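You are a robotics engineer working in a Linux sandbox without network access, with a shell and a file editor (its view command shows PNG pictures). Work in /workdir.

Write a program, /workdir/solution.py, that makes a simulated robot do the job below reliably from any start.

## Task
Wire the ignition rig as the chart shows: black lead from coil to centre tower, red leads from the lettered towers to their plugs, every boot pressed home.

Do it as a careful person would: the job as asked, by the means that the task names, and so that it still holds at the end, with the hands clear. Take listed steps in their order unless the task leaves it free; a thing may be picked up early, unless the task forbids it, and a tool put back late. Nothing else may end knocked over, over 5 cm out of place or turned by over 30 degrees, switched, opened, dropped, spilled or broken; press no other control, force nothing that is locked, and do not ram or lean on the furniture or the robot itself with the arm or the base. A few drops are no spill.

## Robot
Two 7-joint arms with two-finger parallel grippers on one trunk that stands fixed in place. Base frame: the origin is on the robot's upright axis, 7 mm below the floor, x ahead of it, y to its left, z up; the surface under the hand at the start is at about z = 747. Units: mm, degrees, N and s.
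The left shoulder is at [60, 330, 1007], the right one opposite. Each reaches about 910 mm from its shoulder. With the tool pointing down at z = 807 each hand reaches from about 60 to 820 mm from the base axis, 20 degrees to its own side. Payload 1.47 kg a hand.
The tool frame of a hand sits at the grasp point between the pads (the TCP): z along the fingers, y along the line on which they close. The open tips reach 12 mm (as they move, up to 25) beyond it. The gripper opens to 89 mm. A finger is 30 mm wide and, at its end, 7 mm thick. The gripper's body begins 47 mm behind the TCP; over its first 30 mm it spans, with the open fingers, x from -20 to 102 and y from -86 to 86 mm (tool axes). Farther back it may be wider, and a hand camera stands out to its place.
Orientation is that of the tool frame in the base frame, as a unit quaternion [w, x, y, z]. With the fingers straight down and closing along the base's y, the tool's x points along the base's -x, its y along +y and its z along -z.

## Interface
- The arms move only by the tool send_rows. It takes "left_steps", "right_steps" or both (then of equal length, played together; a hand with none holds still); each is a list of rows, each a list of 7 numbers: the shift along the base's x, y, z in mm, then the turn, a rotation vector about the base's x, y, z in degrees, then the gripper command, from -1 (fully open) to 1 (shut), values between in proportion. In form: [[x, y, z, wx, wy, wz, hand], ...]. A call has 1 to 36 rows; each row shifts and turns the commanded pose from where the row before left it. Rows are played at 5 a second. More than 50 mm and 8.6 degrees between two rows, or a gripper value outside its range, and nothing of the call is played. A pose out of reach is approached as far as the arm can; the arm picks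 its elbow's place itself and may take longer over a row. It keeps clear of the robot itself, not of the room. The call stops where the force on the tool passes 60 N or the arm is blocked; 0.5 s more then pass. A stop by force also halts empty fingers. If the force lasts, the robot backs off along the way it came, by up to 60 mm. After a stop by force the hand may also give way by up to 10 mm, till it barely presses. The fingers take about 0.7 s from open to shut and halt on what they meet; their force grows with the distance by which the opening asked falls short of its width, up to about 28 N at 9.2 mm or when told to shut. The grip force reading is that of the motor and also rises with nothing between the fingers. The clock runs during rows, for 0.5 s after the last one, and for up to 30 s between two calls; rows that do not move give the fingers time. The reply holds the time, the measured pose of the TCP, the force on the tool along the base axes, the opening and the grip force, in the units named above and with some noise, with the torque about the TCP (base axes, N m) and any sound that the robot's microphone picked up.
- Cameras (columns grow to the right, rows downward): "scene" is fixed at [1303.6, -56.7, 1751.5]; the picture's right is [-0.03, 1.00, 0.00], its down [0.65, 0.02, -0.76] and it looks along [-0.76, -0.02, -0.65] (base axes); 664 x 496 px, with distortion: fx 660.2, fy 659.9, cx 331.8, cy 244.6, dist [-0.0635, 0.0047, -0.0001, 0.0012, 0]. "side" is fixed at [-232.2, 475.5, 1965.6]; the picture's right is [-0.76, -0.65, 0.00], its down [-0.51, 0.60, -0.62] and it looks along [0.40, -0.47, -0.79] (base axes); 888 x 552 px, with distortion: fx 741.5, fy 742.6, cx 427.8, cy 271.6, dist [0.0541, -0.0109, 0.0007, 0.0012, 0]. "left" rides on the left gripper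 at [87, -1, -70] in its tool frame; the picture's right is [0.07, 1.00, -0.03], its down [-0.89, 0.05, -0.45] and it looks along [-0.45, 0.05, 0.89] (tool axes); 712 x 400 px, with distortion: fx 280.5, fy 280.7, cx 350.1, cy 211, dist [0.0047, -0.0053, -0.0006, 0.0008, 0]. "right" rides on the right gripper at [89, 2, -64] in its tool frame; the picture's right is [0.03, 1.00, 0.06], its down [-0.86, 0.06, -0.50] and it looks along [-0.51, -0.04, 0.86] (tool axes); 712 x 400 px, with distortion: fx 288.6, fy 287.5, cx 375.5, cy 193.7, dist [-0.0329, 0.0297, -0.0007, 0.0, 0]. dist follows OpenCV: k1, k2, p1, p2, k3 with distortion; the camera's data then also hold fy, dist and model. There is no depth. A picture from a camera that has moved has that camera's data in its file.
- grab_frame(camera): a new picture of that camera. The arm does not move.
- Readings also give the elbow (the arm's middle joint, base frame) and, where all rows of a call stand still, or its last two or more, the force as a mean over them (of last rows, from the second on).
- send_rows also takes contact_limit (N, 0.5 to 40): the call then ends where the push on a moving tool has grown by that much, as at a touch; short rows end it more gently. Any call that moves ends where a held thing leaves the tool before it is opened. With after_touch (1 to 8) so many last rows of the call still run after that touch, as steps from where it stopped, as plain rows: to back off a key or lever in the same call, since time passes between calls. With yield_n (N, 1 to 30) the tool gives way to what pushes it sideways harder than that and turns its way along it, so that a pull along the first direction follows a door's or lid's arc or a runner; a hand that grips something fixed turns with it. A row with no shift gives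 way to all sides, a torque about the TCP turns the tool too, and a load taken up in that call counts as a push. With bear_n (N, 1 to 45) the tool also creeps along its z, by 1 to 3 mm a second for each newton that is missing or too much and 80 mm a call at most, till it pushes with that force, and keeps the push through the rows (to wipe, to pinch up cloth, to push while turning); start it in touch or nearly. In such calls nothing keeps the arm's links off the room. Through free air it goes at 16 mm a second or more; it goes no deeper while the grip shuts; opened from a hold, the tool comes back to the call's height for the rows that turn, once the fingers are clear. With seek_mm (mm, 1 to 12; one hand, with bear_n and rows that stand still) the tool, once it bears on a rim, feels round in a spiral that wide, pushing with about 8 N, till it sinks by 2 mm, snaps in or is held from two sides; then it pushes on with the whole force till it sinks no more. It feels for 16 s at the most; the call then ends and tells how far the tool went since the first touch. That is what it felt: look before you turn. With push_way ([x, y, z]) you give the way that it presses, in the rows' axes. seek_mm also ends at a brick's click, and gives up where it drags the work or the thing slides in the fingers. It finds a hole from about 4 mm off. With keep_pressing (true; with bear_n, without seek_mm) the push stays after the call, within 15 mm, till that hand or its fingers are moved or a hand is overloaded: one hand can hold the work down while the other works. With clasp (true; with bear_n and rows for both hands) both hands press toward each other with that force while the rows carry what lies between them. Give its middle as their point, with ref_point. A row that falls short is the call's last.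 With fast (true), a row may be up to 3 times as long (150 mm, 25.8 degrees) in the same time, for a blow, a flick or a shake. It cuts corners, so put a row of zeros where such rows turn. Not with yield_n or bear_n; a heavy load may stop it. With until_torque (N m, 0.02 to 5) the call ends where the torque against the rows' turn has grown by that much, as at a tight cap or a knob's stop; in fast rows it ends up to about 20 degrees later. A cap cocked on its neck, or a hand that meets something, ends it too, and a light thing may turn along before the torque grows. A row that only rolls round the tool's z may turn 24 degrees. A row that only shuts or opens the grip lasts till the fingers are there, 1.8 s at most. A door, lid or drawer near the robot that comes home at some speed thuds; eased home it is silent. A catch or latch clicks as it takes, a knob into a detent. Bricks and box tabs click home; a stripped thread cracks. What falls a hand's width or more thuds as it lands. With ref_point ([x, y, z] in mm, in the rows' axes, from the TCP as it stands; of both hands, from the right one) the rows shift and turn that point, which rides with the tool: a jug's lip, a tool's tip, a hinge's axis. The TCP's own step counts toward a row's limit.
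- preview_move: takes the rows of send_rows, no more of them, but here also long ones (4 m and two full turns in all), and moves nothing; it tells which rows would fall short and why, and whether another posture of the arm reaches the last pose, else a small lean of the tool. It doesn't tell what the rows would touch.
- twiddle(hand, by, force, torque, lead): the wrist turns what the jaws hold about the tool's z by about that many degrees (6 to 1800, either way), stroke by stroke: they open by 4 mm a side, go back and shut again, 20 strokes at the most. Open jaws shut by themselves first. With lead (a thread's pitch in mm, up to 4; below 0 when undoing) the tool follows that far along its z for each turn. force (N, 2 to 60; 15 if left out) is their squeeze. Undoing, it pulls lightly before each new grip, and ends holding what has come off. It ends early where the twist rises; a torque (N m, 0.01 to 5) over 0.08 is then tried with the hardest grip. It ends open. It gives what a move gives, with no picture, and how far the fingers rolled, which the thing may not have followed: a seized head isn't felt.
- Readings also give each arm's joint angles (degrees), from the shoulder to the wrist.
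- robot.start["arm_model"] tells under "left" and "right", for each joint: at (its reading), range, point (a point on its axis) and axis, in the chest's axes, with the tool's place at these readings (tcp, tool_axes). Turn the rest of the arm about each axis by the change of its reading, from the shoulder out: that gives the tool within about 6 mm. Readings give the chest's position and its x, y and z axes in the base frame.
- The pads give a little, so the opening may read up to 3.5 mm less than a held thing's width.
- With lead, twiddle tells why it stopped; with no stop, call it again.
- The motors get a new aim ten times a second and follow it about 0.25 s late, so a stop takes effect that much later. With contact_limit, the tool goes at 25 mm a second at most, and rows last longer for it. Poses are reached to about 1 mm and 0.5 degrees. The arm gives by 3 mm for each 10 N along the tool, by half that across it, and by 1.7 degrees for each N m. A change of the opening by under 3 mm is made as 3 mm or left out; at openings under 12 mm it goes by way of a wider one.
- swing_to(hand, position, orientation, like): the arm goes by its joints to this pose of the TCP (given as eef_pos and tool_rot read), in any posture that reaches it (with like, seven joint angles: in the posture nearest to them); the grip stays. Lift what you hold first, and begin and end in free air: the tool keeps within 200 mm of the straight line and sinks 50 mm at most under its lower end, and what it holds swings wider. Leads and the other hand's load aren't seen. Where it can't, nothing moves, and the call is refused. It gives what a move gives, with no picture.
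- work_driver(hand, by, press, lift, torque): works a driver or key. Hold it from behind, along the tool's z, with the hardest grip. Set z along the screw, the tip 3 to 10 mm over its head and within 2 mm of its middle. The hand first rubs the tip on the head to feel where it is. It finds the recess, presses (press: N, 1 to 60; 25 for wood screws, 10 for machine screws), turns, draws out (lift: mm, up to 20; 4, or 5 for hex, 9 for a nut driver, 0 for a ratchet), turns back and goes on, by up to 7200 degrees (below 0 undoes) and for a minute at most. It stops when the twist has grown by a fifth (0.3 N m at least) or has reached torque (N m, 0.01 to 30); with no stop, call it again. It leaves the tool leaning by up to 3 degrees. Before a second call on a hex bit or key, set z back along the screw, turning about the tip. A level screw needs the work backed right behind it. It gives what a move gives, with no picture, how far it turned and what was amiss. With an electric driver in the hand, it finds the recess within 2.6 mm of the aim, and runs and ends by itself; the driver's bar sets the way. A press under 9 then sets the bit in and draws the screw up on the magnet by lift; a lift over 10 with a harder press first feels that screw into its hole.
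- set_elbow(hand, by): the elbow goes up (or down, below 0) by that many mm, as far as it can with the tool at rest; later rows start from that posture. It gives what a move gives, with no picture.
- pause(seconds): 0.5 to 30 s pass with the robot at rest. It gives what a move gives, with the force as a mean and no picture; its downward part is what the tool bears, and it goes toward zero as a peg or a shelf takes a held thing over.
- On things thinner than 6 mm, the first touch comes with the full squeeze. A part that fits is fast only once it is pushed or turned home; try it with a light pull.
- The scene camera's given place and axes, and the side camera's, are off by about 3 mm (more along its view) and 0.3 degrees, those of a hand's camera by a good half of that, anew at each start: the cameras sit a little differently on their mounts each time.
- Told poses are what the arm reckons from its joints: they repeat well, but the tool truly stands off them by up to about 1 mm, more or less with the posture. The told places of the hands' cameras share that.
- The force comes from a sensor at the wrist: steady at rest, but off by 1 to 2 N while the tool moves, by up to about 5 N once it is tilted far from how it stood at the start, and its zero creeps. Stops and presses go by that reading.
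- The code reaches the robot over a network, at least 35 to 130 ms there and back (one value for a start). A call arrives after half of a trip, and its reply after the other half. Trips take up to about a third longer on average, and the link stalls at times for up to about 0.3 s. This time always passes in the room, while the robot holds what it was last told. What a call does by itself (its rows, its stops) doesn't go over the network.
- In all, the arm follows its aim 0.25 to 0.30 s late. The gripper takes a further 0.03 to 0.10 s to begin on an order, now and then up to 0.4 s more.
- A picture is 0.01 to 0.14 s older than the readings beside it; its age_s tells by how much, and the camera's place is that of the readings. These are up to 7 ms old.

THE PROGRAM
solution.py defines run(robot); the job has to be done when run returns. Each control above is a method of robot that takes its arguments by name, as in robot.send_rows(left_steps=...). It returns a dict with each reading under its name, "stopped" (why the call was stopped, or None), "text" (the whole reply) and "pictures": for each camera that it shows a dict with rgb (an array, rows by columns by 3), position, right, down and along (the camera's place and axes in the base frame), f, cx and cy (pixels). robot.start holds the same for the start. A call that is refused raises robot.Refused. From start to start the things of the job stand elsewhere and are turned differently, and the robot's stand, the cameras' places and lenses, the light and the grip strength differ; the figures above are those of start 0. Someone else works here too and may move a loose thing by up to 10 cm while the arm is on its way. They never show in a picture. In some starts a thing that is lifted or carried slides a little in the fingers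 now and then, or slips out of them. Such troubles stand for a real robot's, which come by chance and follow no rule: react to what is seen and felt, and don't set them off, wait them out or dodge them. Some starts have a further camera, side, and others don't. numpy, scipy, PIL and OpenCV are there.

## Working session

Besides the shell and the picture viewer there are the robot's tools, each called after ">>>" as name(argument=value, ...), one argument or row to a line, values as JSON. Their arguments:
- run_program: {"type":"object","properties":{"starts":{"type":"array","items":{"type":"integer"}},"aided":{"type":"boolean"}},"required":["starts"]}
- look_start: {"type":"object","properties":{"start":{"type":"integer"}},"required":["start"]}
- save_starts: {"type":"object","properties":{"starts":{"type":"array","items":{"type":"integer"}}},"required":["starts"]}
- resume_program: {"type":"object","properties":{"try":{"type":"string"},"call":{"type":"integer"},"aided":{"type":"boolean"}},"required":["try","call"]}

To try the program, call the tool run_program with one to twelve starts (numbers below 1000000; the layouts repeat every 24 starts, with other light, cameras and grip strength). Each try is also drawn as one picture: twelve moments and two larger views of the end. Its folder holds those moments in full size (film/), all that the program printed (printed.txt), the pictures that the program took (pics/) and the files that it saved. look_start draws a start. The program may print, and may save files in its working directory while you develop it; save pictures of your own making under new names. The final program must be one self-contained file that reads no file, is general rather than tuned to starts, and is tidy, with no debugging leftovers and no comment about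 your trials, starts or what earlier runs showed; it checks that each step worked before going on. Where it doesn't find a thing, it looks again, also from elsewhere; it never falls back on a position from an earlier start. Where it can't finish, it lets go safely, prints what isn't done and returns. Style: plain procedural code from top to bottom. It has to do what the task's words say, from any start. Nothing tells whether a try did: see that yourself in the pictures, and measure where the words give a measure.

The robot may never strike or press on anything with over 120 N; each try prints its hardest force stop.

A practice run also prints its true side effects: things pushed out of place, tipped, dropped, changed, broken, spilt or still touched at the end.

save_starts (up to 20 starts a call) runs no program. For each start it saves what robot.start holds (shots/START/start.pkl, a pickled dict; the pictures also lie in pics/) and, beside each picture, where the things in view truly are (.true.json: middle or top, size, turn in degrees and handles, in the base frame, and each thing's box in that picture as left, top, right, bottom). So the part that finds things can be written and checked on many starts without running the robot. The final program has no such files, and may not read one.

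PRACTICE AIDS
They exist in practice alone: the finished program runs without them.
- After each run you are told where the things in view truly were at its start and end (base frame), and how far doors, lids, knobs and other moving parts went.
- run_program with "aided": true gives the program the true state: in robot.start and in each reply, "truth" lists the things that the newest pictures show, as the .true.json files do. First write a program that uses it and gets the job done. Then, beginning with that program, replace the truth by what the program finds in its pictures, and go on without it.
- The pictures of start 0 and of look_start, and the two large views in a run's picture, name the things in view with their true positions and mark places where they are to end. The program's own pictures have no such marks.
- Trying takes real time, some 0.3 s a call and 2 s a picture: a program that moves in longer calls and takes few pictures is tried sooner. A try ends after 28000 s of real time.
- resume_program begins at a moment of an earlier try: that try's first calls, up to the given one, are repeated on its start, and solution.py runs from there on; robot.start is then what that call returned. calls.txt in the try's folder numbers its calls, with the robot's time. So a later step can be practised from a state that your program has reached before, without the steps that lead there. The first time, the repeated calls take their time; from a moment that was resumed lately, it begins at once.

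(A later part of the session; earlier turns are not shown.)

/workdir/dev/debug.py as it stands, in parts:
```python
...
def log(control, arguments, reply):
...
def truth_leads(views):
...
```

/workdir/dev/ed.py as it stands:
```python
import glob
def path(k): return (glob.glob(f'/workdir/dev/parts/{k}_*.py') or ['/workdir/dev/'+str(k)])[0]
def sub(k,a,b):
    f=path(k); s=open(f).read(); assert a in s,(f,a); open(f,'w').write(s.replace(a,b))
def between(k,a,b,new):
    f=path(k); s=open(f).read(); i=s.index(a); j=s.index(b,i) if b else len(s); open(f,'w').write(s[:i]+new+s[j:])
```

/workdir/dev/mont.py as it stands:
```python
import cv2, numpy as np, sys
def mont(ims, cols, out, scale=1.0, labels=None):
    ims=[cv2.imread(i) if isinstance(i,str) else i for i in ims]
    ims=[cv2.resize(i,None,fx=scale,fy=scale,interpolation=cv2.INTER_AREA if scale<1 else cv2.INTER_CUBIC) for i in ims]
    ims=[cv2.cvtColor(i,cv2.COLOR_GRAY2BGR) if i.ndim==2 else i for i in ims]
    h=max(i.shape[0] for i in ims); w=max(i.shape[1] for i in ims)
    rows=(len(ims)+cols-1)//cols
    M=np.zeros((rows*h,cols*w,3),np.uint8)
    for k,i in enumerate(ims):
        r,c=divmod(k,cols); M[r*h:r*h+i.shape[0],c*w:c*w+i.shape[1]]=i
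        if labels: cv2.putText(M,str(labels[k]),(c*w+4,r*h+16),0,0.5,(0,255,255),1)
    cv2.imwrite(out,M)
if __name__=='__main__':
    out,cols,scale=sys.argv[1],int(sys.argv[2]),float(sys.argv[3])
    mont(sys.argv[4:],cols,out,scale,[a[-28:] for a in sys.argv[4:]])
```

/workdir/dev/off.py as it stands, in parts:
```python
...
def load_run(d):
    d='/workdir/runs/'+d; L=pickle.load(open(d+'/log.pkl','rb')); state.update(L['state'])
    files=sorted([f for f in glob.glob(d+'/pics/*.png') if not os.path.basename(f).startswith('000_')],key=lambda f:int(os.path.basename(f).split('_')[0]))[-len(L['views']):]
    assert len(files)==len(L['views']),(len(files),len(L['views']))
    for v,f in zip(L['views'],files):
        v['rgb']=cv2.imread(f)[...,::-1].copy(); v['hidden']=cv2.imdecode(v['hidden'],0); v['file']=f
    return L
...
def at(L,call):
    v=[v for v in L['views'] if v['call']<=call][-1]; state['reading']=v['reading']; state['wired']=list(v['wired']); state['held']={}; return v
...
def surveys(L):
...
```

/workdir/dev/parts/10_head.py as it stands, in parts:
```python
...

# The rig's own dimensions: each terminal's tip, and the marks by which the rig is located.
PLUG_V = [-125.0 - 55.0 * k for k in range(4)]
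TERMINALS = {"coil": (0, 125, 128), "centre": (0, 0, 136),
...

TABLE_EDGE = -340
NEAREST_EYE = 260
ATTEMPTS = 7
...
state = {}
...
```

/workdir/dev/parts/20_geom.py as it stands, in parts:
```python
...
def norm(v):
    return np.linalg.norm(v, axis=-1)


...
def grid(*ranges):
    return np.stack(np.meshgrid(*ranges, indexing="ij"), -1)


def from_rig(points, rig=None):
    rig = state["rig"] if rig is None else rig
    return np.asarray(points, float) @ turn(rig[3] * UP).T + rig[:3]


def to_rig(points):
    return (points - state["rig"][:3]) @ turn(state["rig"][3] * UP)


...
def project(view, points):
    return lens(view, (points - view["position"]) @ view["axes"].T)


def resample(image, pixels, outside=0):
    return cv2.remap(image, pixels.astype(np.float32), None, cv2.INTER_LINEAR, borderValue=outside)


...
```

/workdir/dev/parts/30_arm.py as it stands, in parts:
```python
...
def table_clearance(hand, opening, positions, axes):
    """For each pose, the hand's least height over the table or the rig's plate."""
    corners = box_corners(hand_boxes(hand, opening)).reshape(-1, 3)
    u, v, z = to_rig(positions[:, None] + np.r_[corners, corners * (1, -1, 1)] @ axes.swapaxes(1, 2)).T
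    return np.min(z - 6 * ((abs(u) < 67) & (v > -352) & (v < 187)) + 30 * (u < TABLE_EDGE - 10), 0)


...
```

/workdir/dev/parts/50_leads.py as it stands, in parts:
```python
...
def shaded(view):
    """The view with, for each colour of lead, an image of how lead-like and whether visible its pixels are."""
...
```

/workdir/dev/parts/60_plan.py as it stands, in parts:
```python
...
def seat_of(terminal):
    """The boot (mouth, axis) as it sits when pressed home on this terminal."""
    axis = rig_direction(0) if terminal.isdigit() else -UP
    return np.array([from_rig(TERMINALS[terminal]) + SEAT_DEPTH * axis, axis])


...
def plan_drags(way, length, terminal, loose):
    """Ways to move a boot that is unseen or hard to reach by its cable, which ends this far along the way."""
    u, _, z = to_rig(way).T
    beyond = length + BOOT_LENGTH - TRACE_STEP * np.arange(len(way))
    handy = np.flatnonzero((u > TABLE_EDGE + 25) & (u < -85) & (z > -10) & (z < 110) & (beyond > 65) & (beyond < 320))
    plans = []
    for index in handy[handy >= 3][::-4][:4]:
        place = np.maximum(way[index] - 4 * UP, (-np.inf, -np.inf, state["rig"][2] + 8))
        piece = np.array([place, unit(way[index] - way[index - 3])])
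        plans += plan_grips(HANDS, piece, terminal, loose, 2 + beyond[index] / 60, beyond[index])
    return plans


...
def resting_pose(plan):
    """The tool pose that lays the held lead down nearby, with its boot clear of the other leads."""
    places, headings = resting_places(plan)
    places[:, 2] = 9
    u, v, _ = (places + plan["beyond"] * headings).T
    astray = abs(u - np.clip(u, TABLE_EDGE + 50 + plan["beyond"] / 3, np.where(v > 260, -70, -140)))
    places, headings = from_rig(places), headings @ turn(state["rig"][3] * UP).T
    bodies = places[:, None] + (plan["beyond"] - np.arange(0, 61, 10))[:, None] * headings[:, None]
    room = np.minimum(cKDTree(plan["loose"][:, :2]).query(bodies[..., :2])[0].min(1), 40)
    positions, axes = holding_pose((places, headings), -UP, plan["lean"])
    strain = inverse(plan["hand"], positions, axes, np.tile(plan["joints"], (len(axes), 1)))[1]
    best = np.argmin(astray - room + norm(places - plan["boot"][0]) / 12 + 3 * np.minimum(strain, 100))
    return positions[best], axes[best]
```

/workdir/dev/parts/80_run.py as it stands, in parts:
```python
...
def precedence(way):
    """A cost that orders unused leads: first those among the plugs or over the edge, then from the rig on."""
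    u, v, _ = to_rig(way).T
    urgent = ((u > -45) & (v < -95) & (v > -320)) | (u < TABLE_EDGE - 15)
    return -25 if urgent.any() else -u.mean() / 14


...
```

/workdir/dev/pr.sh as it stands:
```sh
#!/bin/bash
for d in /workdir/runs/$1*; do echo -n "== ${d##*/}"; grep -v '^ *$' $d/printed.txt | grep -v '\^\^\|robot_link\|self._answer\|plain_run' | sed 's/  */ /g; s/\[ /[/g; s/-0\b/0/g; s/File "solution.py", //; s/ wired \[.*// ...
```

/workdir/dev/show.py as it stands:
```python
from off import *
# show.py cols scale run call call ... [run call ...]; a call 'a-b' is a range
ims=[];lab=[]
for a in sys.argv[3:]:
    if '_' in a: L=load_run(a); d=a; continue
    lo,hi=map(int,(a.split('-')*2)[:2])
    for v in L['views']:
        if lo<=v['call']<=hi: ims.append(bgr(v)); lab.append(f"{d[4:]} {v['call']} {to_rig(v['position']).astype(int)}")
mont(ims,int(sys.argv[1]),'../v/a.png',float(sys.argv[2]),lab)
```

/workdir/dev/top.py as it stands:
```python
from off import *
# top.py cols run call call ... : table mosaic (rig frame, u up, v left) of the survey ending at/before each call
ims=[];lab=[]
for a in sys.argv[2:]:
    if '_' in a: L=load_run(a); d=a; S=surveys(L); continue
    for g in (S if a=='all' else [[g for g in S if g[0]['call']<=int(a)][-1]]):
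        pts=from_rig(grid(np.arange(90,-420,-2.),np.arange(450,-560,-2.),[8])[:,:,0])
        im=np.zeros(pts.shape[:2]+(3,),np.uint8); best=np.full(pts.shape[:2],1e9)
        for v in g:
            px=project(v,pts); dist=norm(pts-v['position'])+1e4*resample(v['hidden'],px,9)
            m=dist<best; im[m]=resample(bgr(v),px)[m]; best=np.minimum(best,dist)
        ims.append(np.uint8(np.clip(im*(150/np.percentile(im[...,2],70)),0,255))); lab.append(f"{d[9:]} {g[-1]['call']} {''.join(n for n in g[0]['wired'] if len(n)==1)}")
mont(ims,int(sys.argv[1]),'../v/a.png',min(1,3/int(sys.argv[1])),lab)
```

```bash
cd /workdir/dev; cat > t34.py <<'E'
exec(open('off.py').read())
def table_edge(views):
    us = np.arange(-420, -260, 2)
    points = from_rig(grid(us, range(-450, 400, 10), [0])[:, :, 0])
    cue, seen = cv2.split(np.hstack([resample(view["black"], project(view, points)) for view in views]))
    profile = np.sum(np.minimum(cue, 0.4) * seen, 1) / (seen.sum(1) + 1)
    return us[np.argmax(profile[:-4] - profile[4:]) + 2], np.max(profile[:-4] - profile[4:])
for d in sorted(os.path.basename(os.path.dirname(f)) for f in glob.glob('../runs/01[237]*/log.pkl')):
    L=load_run(d); S=surveys(L); out=[]
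    for g in S[:2]:
        at(L,g[-1]['call']); e=table_edge([shaded(v) for v in g]); out+=[int(e[0]),int(100*e[1])]
    for g in S[:7]:
        at(L,g[-1]['call'])
        T=[l for l in truth_leads(g) if l[0]=='red' and all(norm(l[2]-seat_of(n)[0]+43*seat_of(n)[1]).min()>15 for n in state['wired'])]
        if T: out.append(str(int(min(min(to_rig(l[2])[:,0].min(),to_rig(l[1][0])[0]) for l in T)-e[0])))
    print(d,*out[:4],'|',*out[4:])
E
python3 t34.py
```

```text
012_start0 -328 30 -328 30 | 2 2 2 2 3 106
012_start13 -328 35 -328 33 | -30 -30 50 51 244 186
012_start21 -328 37 -328 36 | 25 25 25 25 25 25 25
012_start3 -328 25 -328 24 | 34 34 34 34 34 34 12
012_start5 -328 35 -328 30 | 23 23 23 23 26
012_start7 -328 37 -328 36 | 29 29 29 29 29
013_start120 -328 32 -328 33 | 7 7 7 15 14
013_start125 -328 34 -328 34 | 23 23 23 23 23
013_start128 -328 35 -328 35 | 49 49 49 49 49
013_start129 -328 36 -328 36 | 52 52 52 52 52 52
013_start133 -328 34 -328 35 | -39 -39 -39 -22 -248 -248 -248
013_start141 -328 36 -328 36 | 25 25 25 25 25 25 25
017_start250 -328 36 -328 35 | 13 13 13 13 13 13
017_start251 -326 24 -328 25 | 16 16 16 16 16
017_start253 -328 35 -328 35 | -28 -28 -23 -22 -282 -282 -282
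017_start254 -328 33 -328 34 | 12 12 12 12 12
017_start257 -328 36 -328 36 | 28 28 28 31 31
017_start259 -328 36 -328 37 | 30 30 30 30 28
017_start260 -328 25 -328 25 | 40 40 40 31 29 63
017_start261 -330 28 -330 28 | 28 28 28 28 28 28 28
017_start262 -328 32 -328 32 | 36 36 35 34 34
```

```bash
cd /workdir/dev; python3 - <<'E'
from ed import *
sub(10,'TABLE_EDGE = -340\n','')
sub(10,'''# The rig's own dimensions: each terminal's tip, and the marks by which the rig is located.
''','''# The rig's own dimensions: the front of its bench, each terminal's tip, and the marks by which it is located.
TABLE_EDGE = -328
''')
sub(30,'TABLE_EDGE - 10','TABLE_EDGE - 8')
sub(60,'TABLE_EDGE + 25','TABLE_EDGE + 12')
sub(60,'TABLE_EDGE + 50','TABLE_EDGE + 40')
sub(80,'TABLE_EDGE - 15','TABLE_EDGE - 5')
E
./pr.sh 017_start260 all 330; grep -n "force\b\|passed\|60 N" ../runs/017_start260/moves.txt | cut -c1-300 | head; python3 top.py 3 017_start260 165 210 255 300 350 400 440 470 500
```

```text
== 017_start260 rig [695 49 739 10] 0.61 93 chart [1 3 4 2] 82 bl 0.62 0.59 0.51 
73 coil l68 c14 [-81 95 8] s0.75 m4 e2 sh1 w19(1,2,-9)Looking again: the grip is too shallow to press with.
 bl 0.77 0.69 0.47 
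109 coil l45 c1 [-191 269 10] s0.81 m2 e3 sh0 w18(-1,-1,-2) bl 0.68 0.23 0.20 
132 centre r45 c1 [-240 -85 55] s0.76 m7 e3 sh0 w19(-1,-3,1) w18(-2,-2,2) d8 18N@0 ! w19(-1,-3,2) d8 16N@-1 ! 
210 1 r85 c21 [-217 -477 8] s0.72 m2 e5 sh0 w18(0,-3,3) w18(0,-3,2) d7 15N@-1 ! 
258 2 r85 c21 [-259 -376 7] s0.86 m3 e1 sh0 w18(1,-2,-1) w18(1,-3,0) d8 17N@0 ! 
308 3 r85 c23 [-136 -318 7] s0.85 m1 e3 sh0 w18(0,-3,0) w18(0,-2,0) d9 15N@0 ! 
356 4 r85 c29 [-243 -301 9] s0.85 m1 e3 sh0 w18(0,-2,-1) w18(1,-1,-3) d9 17N@1 ! 
409 C r45 c5 [-297 124 11] s0.76 m3 e3 sh4 sh-1 sh2 w18(-4,-3,0) w18(-4,-2,0) d9 16N@3 ! 1>none 
476 B l45 c8 [-138 198 10] s0.86 m2 e2 sh0 w19(0,-1,-1) w19(-3,-2,2) d7 15N@1 ! 1>none 
529 D r45 c3 [-257 264 12] s0.86 m2 e1 sh2 w18(0,-2,-2) w18(12,26,3) d8 18N@0 ! 1>none 
587 A l70 c22 ASIDE289 [-280 -152 36] sh-1 w6(-228,110,-160)Looking again: the lead has to be laid aside first.
 !! 600 swing_to left stopped (left hand): the force on the tool passed its limit at 78 N (t Laying the lead down: the left arm was stopped: stopped (left hand): the force on the tool passed its limit at 78 N (the readings are from after the stop); the commanded pose is now the measured one.
 seated B 0.58 1>none 
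623 A r70 c23 ASIDE289 [-281 -113 39] sh0 w6(-215,143,-153)Looking again: the lead has to be laid aside first.
 1>none 
659 A r85 c22 ASIDE319 [-252 -91 59] sh0 w6(-209,83,-170)Looking again: the lead has to be laid aside first.
 1>none 
693 A l55 c23 ASIDE229 [-312 -58 17] sh-1 w6(201,96,-37)Looking again: the lead has to be laid aside first.
 REFUSED left [-3 61 84 87 -68 119 -167] [-2 73 80 89 -76 116 -167] [459 36 810] : it found no way there; nothing moved rows: None 39 [-3 84 98 89 -88 132 -175]Laying the lead down: the left arm was stopped: it found no way.
728 A l45 c2 [-227 243 11] s0.85 m2 e1 sh0 w18(-1,-2,-1) w18(-2,-1,2) d9 16N@1 !Every boot is home.
END clock 1107.4 cpu 101
112:150 t=209.4 send_rows left [  0.4  -0.2 -21.1   0.5   0.3  -0.3] {'contact_limit': 7} -> [661.5, 188.0, 888.3] F[1.9, -2.1, -3.2] w17.6 q[  4  21   1 112  68  35  73] stopped in row 9 (left hand): the force on the tool changed by as much as was asked; the commanded pose now lies on the row's lin
136:175 t=241.9 send_rows right [  0.5  -0.7 -21.2  -0.   -0.1   0.1] {'contact_limit': 7} -> [687.6, 32.6, 897.0] F[3.1, 2.7, -1.9] w19.2 q[25 36  0 91 62 27 92] stopped in row 9 (right hand): the force on the tool changed by as much as was asked; the commanded pose now lies on the row's line, as f
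181:230 t=322.0 send_rows right [21.1  3.7 -0.8  0.  -0.3  0.4] {'contact_limit': 7} -> [683.9, -80.6, 808.2] F[4.2, 1.1, -4.2] w17.6 q[21 45  0 77 -1 51 12] stopped in row 9 (right hand): the force on the tool changed by as much as was asked; the commanded pose now lies on the row's line, as far al
220:279 t=391.2 send_rows right [20.2  4.  -0.3  0.1  0.1  0.2] {'contact_limit': 7} -> [694.6, -134.9, 809.4] F[0.9, 0.3, -2.7] w17.6 q[16 44  0 79 -1 51  6] stopped in row 9 (right hand): the force on the tool changed by as much as was asked; the commanded pose now lies on the row's line, as far a
259:328 t=456.5 send_rows right [20.5  3.4 -0.3  0.1  0.2  0.1] {'contact_limit': 7} -> [705.6, -188.4, 809.3] F[0.2, -0.1, -2.1] w17.6 q[12 43  0 81  0 50  2] stopped in row 9 (right hand): the force on the tool changed by as much as was asked; the commanded pose now lies on the row's line, as far 
297:376 t=525.0 send_rows right [20.6  3.1  0.1  0.2 -0.   0.3] {'contact_limit': 7} -> [715.6, -242.6, 809.4] F[1.0, 0.2, -1.3] w17.6 q[ 7 43  0 81  0 50 -2] stopped in row 9 (right hand): the force on the tool changed by as much as was asked; the commanded pose now lies on the row's line, as far a
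351:442 t=618.0 send_rows right [ -0.1   0.3 -21.3  -0.2  -0.2   0. ] {'contact_limit': 7} -> [717.6, 9.8, 883.4] F[0.4, 1.7, -0.2] w18.0 q[19 42  1 81 57 38 88] stopped in row 9 (right hand): the force on the tool changed by as much as was asked; the commanded pose now lies on the row's line, as fa
395:496 t=696.0 send_rows left [  0.2  -0.6 -21.4   0.4  -0.1  -0.1] {'contact_limit': 7} -> [695.7, 85.0, 885.3] F[1.3, 0.7, 0.0] w18.8 q[ 27  29   0 111  38  -7 147] stopped in row 9 (left hand): the force on the tool changed by as much as was asked; the commanded pose now lies on the row's line, 
441:552 t=773.5 send_rows right [ -0.1   0.5 -21.4  -0.2   0.1  -0.2] {'contact_limit': 7} -> [656.9, 16.4, 885.4] F[4.0, 1.1, -1.7] w17.6 q[ 29  30   0 102 -75  13 -92] stopped in row 9 (right hand): the force on the tool changed by as much as was asked; the commanded pose now lies on the row's lin
482:600 t=846.7 swing_to left [  -5.9   72.9   81.8   87.1  -74.5  102.9 -167. ] {} -> [505.1, 17.1, 952.3] F[0.5, 2.2, 3.7] w0.0 q[  -8   55   82   79  -57  105 -157] stopped (left hand): the force on the tool passed its limit at 78 N (the readings are from after the stop); the commanded pose is no
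```

View /workdir/v/a.png

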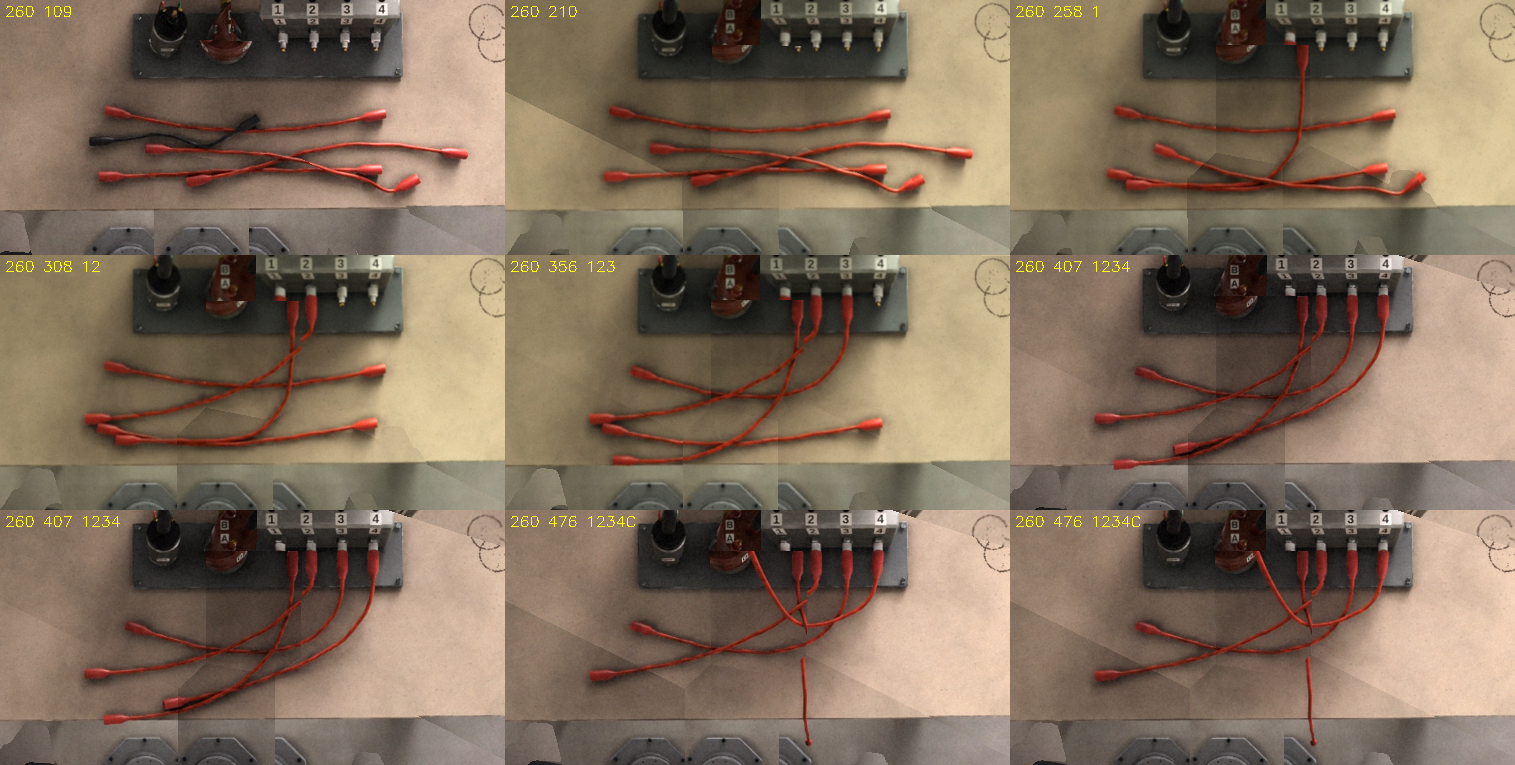

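```bash
cd /workdir/dev; awk '$1>=588 && $1<=604 || $1>=624 && $1<=640 || $1>=694 && $1<=712' ../runs/017_start260/moves.txt | sed 's/  */ /g; s/{}//' | cut -c1-170; python3 show.py 3 0.7 017_start260 588-604 624-640 660-676 694-712 583 619; ls ../runs/017_start260/film
```

```text
588 t=825.2 send_rows left [0. 0. 0. 0. 0. 0.]  -> [483.0, 144.2, 1041.8] F[0.7, 0.2, 0.2] w36.4 q[ 27 -20 1 134 -22 42 48] 
589 t=827.1 swing_to left [ 36.6 -8.6 2. 119. -14.3 52.4 -6.3]  -> [476.1, 44.5, 1049.7] F[0.4, 0.2, 0.4] w36.4 q[ 39 -8 0 119 -15 52 -5] 
590 t=829.1 swing_to left [ 44.3 5.4 1.4 100.9 -7. 61. -61.9]  -> [465.0, -55.6, 1049.1] F[0.7, -0.3, -0.4] w36.4 q[ 43 5 2 101 -7 61 -61] 
591 t=831.1 swing_to left [ 50.8 20.3 0. 80.1 0.2 69.3 -118.8]  -> [451.3, -152.4, 1049.4] F[0.3, -0.6, 0.1] w36.4 q[ 48 20 2 80 0 69 -118] 
592 t=832.2 swing_to left [ 50.8 36.7 0. 87. 0.2 56.3 -118.9]  -> [451.1, -151.8, 838.0] F[0.1, -0.3, -0.8] w36.4 q[ 49 36 2 87 -1 56 -118] 
593 t=834.6 send_rows left [ 12. 2.3 -33.6 0.1 0. 0.2] {'contact_limit': 12} -> [463.2, -149.2, 803.7] F[0.6, -0.8, -0.4] w36.4 q[ 47 40 2 86 -1 52 -118] 
594 t=835.9 send_rows left [0. 0. 0. 0. 0. 0.]  -> [463.2, -149.2, 803.7] F[0.6, -0.8, -0.2] w6.4 q[ 48 40 2 86 -1 52 -118] 
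595 t=838.3 send_rows left [16.1 3. 43.1 0. 0. 0. ]  -> [479.5, -145.6, 845.7] F[-1.6, -0.8, -0.1] w6.4 q[ 46 38 2 82 -1 59 -119] 
597 t=841.8 send_rows left [29.4 5.4 74.2 0. 0. 0. ]  -> [508.7, -141.3, 920.0] F[0.6, -0.1, -1.8] w6.4 q[ 44 39 3 69 -1 71 -121] 
598 t=843.5 swing_to left [ 17.5 46.4 47. 69.2 -36. 93.4 -148.5]  -> [491.0, -62.6, 913.4] F[3.1, -1.5, -2.7] w6.4 q[ 18 46 45 69 -35 93 -148] 
599 t=845.1 swing_to left [ -7. 64.8 88.3 85.2 -69.8 108.5 -166.5]  -> [496.1, -1.6, 907.5] F[11.8, -7.3, -8.1] w6.4 q[ -7 62 85 85 -67 105 -167] 
600 t=846.7 swing_to left [ -5.9 72.9 81.8 87.1 -74.5 102.9 -167. ]  -> [505.1, 17.1, 952.3] F[0.5, 2.2, 3.7] w0.0 q[ -8 55 82 79 -57 105 -157] stopped (left hand): the f
601 t=848.0 send_rows left [0. 0. 0. 0. 0. 0.]  -> [501.3, 13.8, 947.9] F[0.2, -0.3, 0.1] w40.0 q[ -7 55 82 80 -57 105 -157] 
602 t=849.8 send_rows left [ 1.8 -8.6 68.7 0. 0. 0. ]  -> [502.7, 5.7, 1016.3] F[0.4, -0.6, 0.0] w40.0 q[ 0 51 80 67 -54 113 -161] 
603 t=850.7 swing_to left [ -0.5 48.5 81.6 65.3 -54.2 114.7 -161.7]  -> [501.8, 5.1, 1049.4] F[0.5, -0.4, 0.3] w40.0 q[ 0 48 81 65 -54 114 -161] 
604 t=852.6 swing_to left [ -11. 12.6 55. 94.3 -32.1 104.8 -107.7]  -> [457.6, 159.2, 1056.2] F[0.0, -0.4, -0.2] w40.0 q[ -9 12 53 94 -31 104 -107] 
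624 t=882.8 send_rows right [0. 0. 0. 0. 0. 0.]  -> [330.0, -489.9, 1070.0] F[-0.3, -0.2, 0.5] w36.0 q[-29 -42 0 139 0 71 0] 
625 t=884.6 swing_to right [ -7.8 -41.7 1.5 139.8 -0.8 70.2 -47.3]  -> [376.4, -368.5, 1062.7] F[-0.5, -0.6, 0.0] w36.0 q[ -8 -41 1 139 0 70 -47] 
626 t=886.4 swing_to right [ 13. -33.9 2.5 136.9 -2. 63.3 -95.7]  -> [412.9, -239.8, 1056.3] F[-0.4, -0.2, 0.0] w36.0 q[ 13 -33 2 136 -2 63 -95] 
627 t=888.2 swing_to right [ 31.3 -21.7 0.3 130.7 -5.1 53.5 -147. ]  -> [438.9, -112.5, 1049.4] F[-0.8, -0.7, -0.1] w36.0 q[ 32 -21 0 130 -5 53 -146] 
628 t=889.5 swing_to right [ 30.8 1.5 0. 140.1 -6. 32.8 -145.8]  -> [436.4, -114.4, 840.0] F[-0.3, -0.6, -0.5] w36.0 q[ 31 1 -1 140 -5 32 -145] 
629 t=891.7 send_rows right [ 15.3 0.4 -31. -0. 0.1 0.3] {'contact_limit': 12} -> [451.5, -113.8, 809.2] F[-0.4, -0.3, -0.2] w36.0 q[ 30 8 -1 138 -6 27 -146] 
630 t=892.9 send_rows right [0. 0. 0. 0. 0. 0.]  -> [451.4, -113.8, 809.3] F[-0.6, -0.3, 0.0] w6.4 q[ 30 8 -1 138 -6 27 -146] 
631 t=894.5 send_rows right [11.2 0.3 44.7 0. 0. 0. ]  -> [462.2, -113.6, 853.9] F[-1.0, -0.2, -0.6] w6.4 q[ 30 3 0 134 -4 35 -148] 
633 t=897.1 send_rows right [24.7 0.6 67.6 0. 0. 0. ]  -> [487.6, -113.1, 920.4] F[3.0, 0.4, -4.2] w6.4 q[ 29 0 -1 125 -3 47 -151] 
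634 t=898.6 swing_to right [ 30.5 5.4 -1.2 122.2 13.6 44.7 -119.3]  -> [491.8, -56.9, 914.5] F[2.1, -1.4, -2.6] w6.4 q[ 29 5 0 122 13 44 -119] 
635 t=900.0 swing_to right [ 32.4 10.2 -0.9 119.1 31.1 41.4 -86.7]  -> [498.9, -5.0, 906.8] F[8.8, -5.1, -6.6] w6.4 q[ 30 10 0 119 30 40 -86] 
636 t=901.2 swing_to right [ 33. 22.1 0. 118.8 32.9 34. -89.2]  -> [492.1, -0.7, 809.9] F[-0.6, -0.3, -0.1] w6.4 q[ 30 22 2 119 31 33 -88] 
637 t=903.7 send_rows right [ 0. 0. -39.7 0.1 0.1 0. ] {'contact_limit': 5} -> [495.2, -2.9, 774.1] F[-0.1, -0.6, 0.5] w6.4 q[ 29 26 4 118 32 29 -90] stopped in row 8 (ri
638 t=904.7 send_rows right [0. 0. 0. 0. 0. 0.]  -> [495.1, -3.0, 774.1] F[-0.8, -0.2, 0.2] w40.4 q[ 29 26 4 118 32 29 -90] 
639 t=906.7 send_rows right [ 0.8 -10. 68.3 0. 0. 0. ]  -> [495.5, -13.4, 843.2] F[-1.2, 0.1, -0.2] w40.4 q[ 29 17 2 119 28 37 -86] 
640 t=907.9 swing_to right [ 27.9 -2.2 1.1 113.4 26.2 52.4 -81.1]  -> [496.2, -12.0, 1049.4] F[-2.0, -0.3, -0.6] w40.4 q[ 26 -2 2 113 25 52 -80] 
694 t=989.4 send_rows left [0. 0. 0. 0. 0. 0.]  -> [483.2, 144.4, 1041.8] F[0.1, 0.0, 0.0] w26.8 q[ 28 -20 0 134 -22 42 48] 
695 t=991.1 swing_to left [ 34.3 -18.8 1.1 130.6 -17.5 46.9 1. ]  -> [460.8, 92.3, 1049.2] F[0.6, -0.2, 0.2] w26.8 q[ 34 -18 1 130 -17 47 0] 
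696 t=992.8 swing_to left [ 40.3 -15.3 1.1 126.1 -13. 50.1 -46.1]  -> [436.8, 39.6, 1048.7] F[0.7, -0.1, -0.1] w26.8 q[ 40 -15 1 126 -13 49 -46] 
697 t=994.7 swing_to left [ 46. -11. 0.8 121. -8.6 52.8 -93.4]  -> [411.3, -12.2, 1049.3] F[0.9, 0.0, -0.3] w26.8 q[ 48 -11 -1 121 -9 52 -93] 
698 t=996.5 swing_to left [ 51.4 -6.1 0.3 115.2 -4.3 55.2 -141.1]  -> [384.8, -62.6, 1049.1] F[0.9, -0.3, -0.2] w26.8 q[ 54 -6 -2 115 -4 55 -140] 
699 t=997.8 swing_to left [ 51.2 17. 0. 123. -4.9 36.2 -140. ]  -> [383.0, -61.0, 818.8] F[0.6, -0.4, -0.1] w26.8 q[ 51 16 0 123 -5 36 -139] 
700 t=1000.2 send_rows left [ 22.8 -6.2 -27.2 -0.2 0.1 -0.1] {'contact_limit': 12} -> [407.1, -67.2, 790.9] F[0.5, -0.4, 0.2] w26.8 q[ 49 23 0 119 -4 33 -142] 
701 t=1001.4 send_rows left [0. 0. 0. 0. 0. 0.]  -> [407.0, -67.2, 790.7] F[0.2, -0.7, 0.0] w6.4 q[ 49 23 0 119 -4 33 -142] 
702 t=1003.0 send_rows left [ 0.5 -0.1 46.1 0. 0. 0. ]  -> [407.6, -67.1, 837.6] F[1.1, -0.3, -0.4] w6.0 q[ 48 17 0 118 -4 39 -142] 
704 t=1006.4 send_rows left [26.5 -7.1 94.5 0. 0. 0. ]  -> [434.2, -73.9, 932.1] F[3.0, -0.3, -2.4] w6.4 q[ 46 13 1 106 -3 55 -145] 
705 t=1008.1 swing_to left [ 18.4 33.4 44.2 88.7 -38.8 93.3 -163. ]  -> [437.7, -15.5, 920.0] F[1.6, -1.1, -1.2] w6.4 q[ 18 33 43 88 -38 93 -163] 
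706 t=1009.8 swing_to left [ -3.2 64.7 87.3 87.5 -71.4 122.4 -166.5]  -> [458.1, 35.6, 909.9] F[2.8, -2.9, -1.0] w6.4 q[ -3 61 84 87 -68 119 -167] 
707 t=1011.2 send_rows left [ 1. 0.9 -99.7 1.2 14.6 -17.2]  -> [458.3, 37.9, 849.1] F[0.2, -0.9, 0.4] w6.4 q[ -3 84 98 89 -88 132 -175] 
708 t=1012.5 send_rows left [0. 0. 0. 0. 0. 0.]  -> [458.5, 37.9, 849.5] F[0.0, -0.2, 0.3] w40.4 q[ -3 84 98 88 -88 132 -175] 
709 t=1013.7 send_rows left [ -0.2 -17. 64.7 0. 0. 0. ]  -> [457.6, 32.2, 871.1] F[0.4, 0.0, 0.5] w40.4 q[ 0 85 102 86 -89 136 -175] 
710 t=1015.7 swing_to left [ 1. 69.4 113.1 78.7 -85.4 143.7 -167. ]  -> [455.2, 33.8, 1047.9] F[-0.3, -0.7, 0.3] w40.4 q[ 0 66 109 78 -81 140 -167] 
711 t=1018.3 swing_to left [ -14.8 26.2 77.4 100.1 -54. 125.4 -114.6]  -> [425.1, 169.8, 1055.8] F[0.4, -0.3, -0.1] w40.4 q[ -13 24 75 100 -52 123 -115] 
712 t=1020.2 swing_to left [-17.9 -12.2 37.1 117.7 -26.7 102.5 -58.4]  -> [379.9, 337.1, 1062.4] F[0.4, -0.4, 0.3] w40.4 q[-20 -12 39 117 -26 102 -58] 
00_0s.png
01_39s.png
02_83s.png
03_121s.png
04_171s.png
05_263s.png
06_371s.png
07_565s.png
08_662s.png
09_780s.png
10_965s.png
11_1107s.png
```

View /workdir/v/a.png

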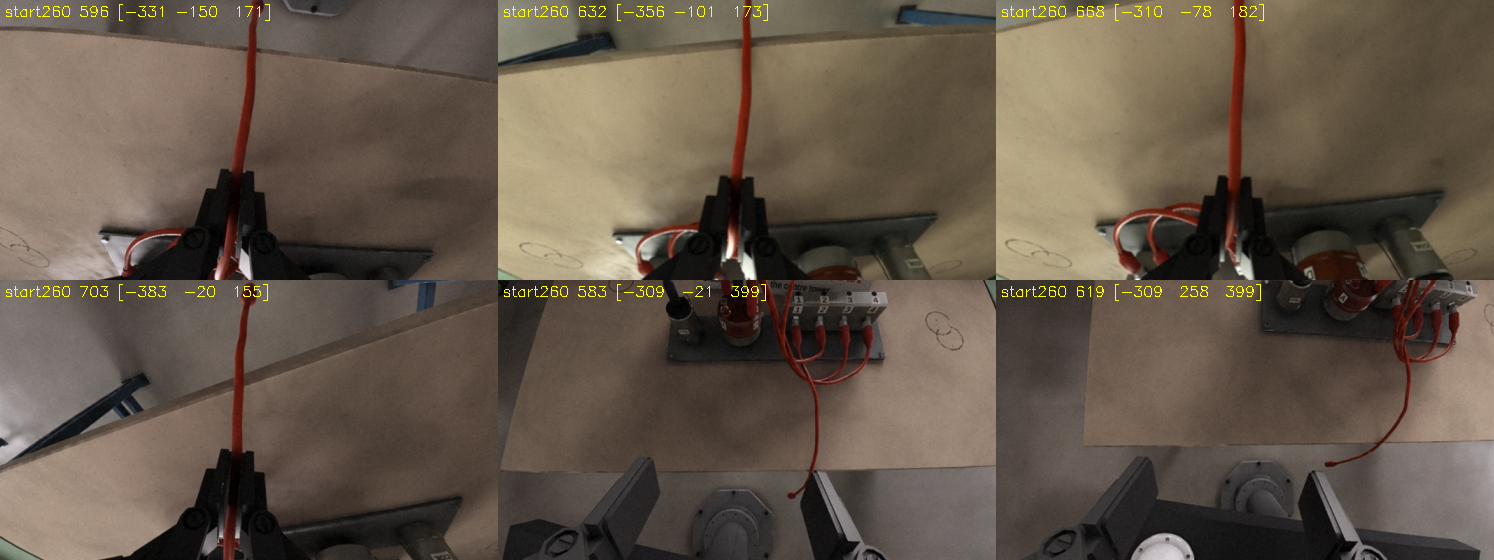

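```bash
cd /workdir/dev; cat seats.py; python3 seats.py 017
```

```text
from off import *
# seats.py run... : true depth on the post and tilt of each wired boot, first and last (or every change with -v)
for d in sorted(sum([glob.glob('/workdir/runs/'+a+'*') for a in sys.argv[1:] if a!='-v'],[])):
    L=pickle.load(open(d+'/log.pkl','rb')); state.update(L['state']); H={n:[] for n in ORDER}
    for v in L['views']:
        for b in v['truth'] or []:
            if 'boot' in b['name']:
                for n in v['wired']:
                    m,a=seat_of(n); c=np.array(b['centre']); h=b['size'][2]/2
                    if norm(c+h*a-m)<14:
                        tilt=b['tilt'] if not n.isdigit() else np.degrees(np.arcsin(min(1,norm(np.cross(c-m,a))/h)))
                        H[n].append((v['call'],int(round((c-m)@a+h*np.cos(np.radians(tilt))+SEAT_DEPTH)),int(tilt)))
    if '-v' in sys.argv:
        for n in ORDER:
            h=H[n]; k=h[:1]
            for x in h:
                if abs(x[1]-k[-1][1])>1 or abs(x[2]-k[-1][2])>4: k.append(x)
            print(n,k,h[-1:])
    else: print(d[14:],*[f"{n[:2]}:{H[n][0][1]}>{H[n][-1][1]}/{H[n][-1][2]}" for n in ORDER if H[n]])
017_start250 co:14>14/3 ce:14>14/1 1:14>14/3 2:13>13/5 3:14>14/2 4:14>14/0 C:14>14/3 B:14>14/1 D:14>14/1 A:14>14/1
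017_start251 co:14>14/0 ce:14>13/4 1:13>13/0 2:13>13/0 3:14>13/0 4:14>13/2 C:14>14/5 B:14>14/1 D:14>14/1 A:14>14/1
017_start253 co:13>13/2 ce:13>13/1 1:12>12/3 2:12>12/3 3:13>13/3
017_start254 co:16>16/2 ce:16>16/3 1:13>13/4 2:13>13/4 3:14>14/1 4:14>13/2 C:15>15/6 B:16>16/1 D:16>16/1 A:16>16/1
017_start257 co:14>14/1 ce:13>13/2 1:13>13/1 2:13>13/1 3:14>14/1 4:14>14/2 C:14>14/6 B:14>14/3 D:14>14/1 A:14>14/1
017_start259 co:14>14/1 ce:14>14/1 1:14>14/1 2:14>14/3 3:14>14/4 4:14>14/3 C:13>13/4 B:13>13/3 D:14>14/1 A:14>14/0
017_start260 co:13>13/1 ce:12>12/2 1:13>11/6 2:14>14/2 3:14>14/1 4:15>14/3 C:13>13/3 B:13>13/4 D:13>13/1 A:13>13/0
017_start261
017_start262 co:15>15/0 ce:14>14/1 1:13>13/3 2:13>13/3 3:14>14/2 4:14>14/0 C:15>15/5 B:15>15/1 D:15>15/1 A:15>15/0
```

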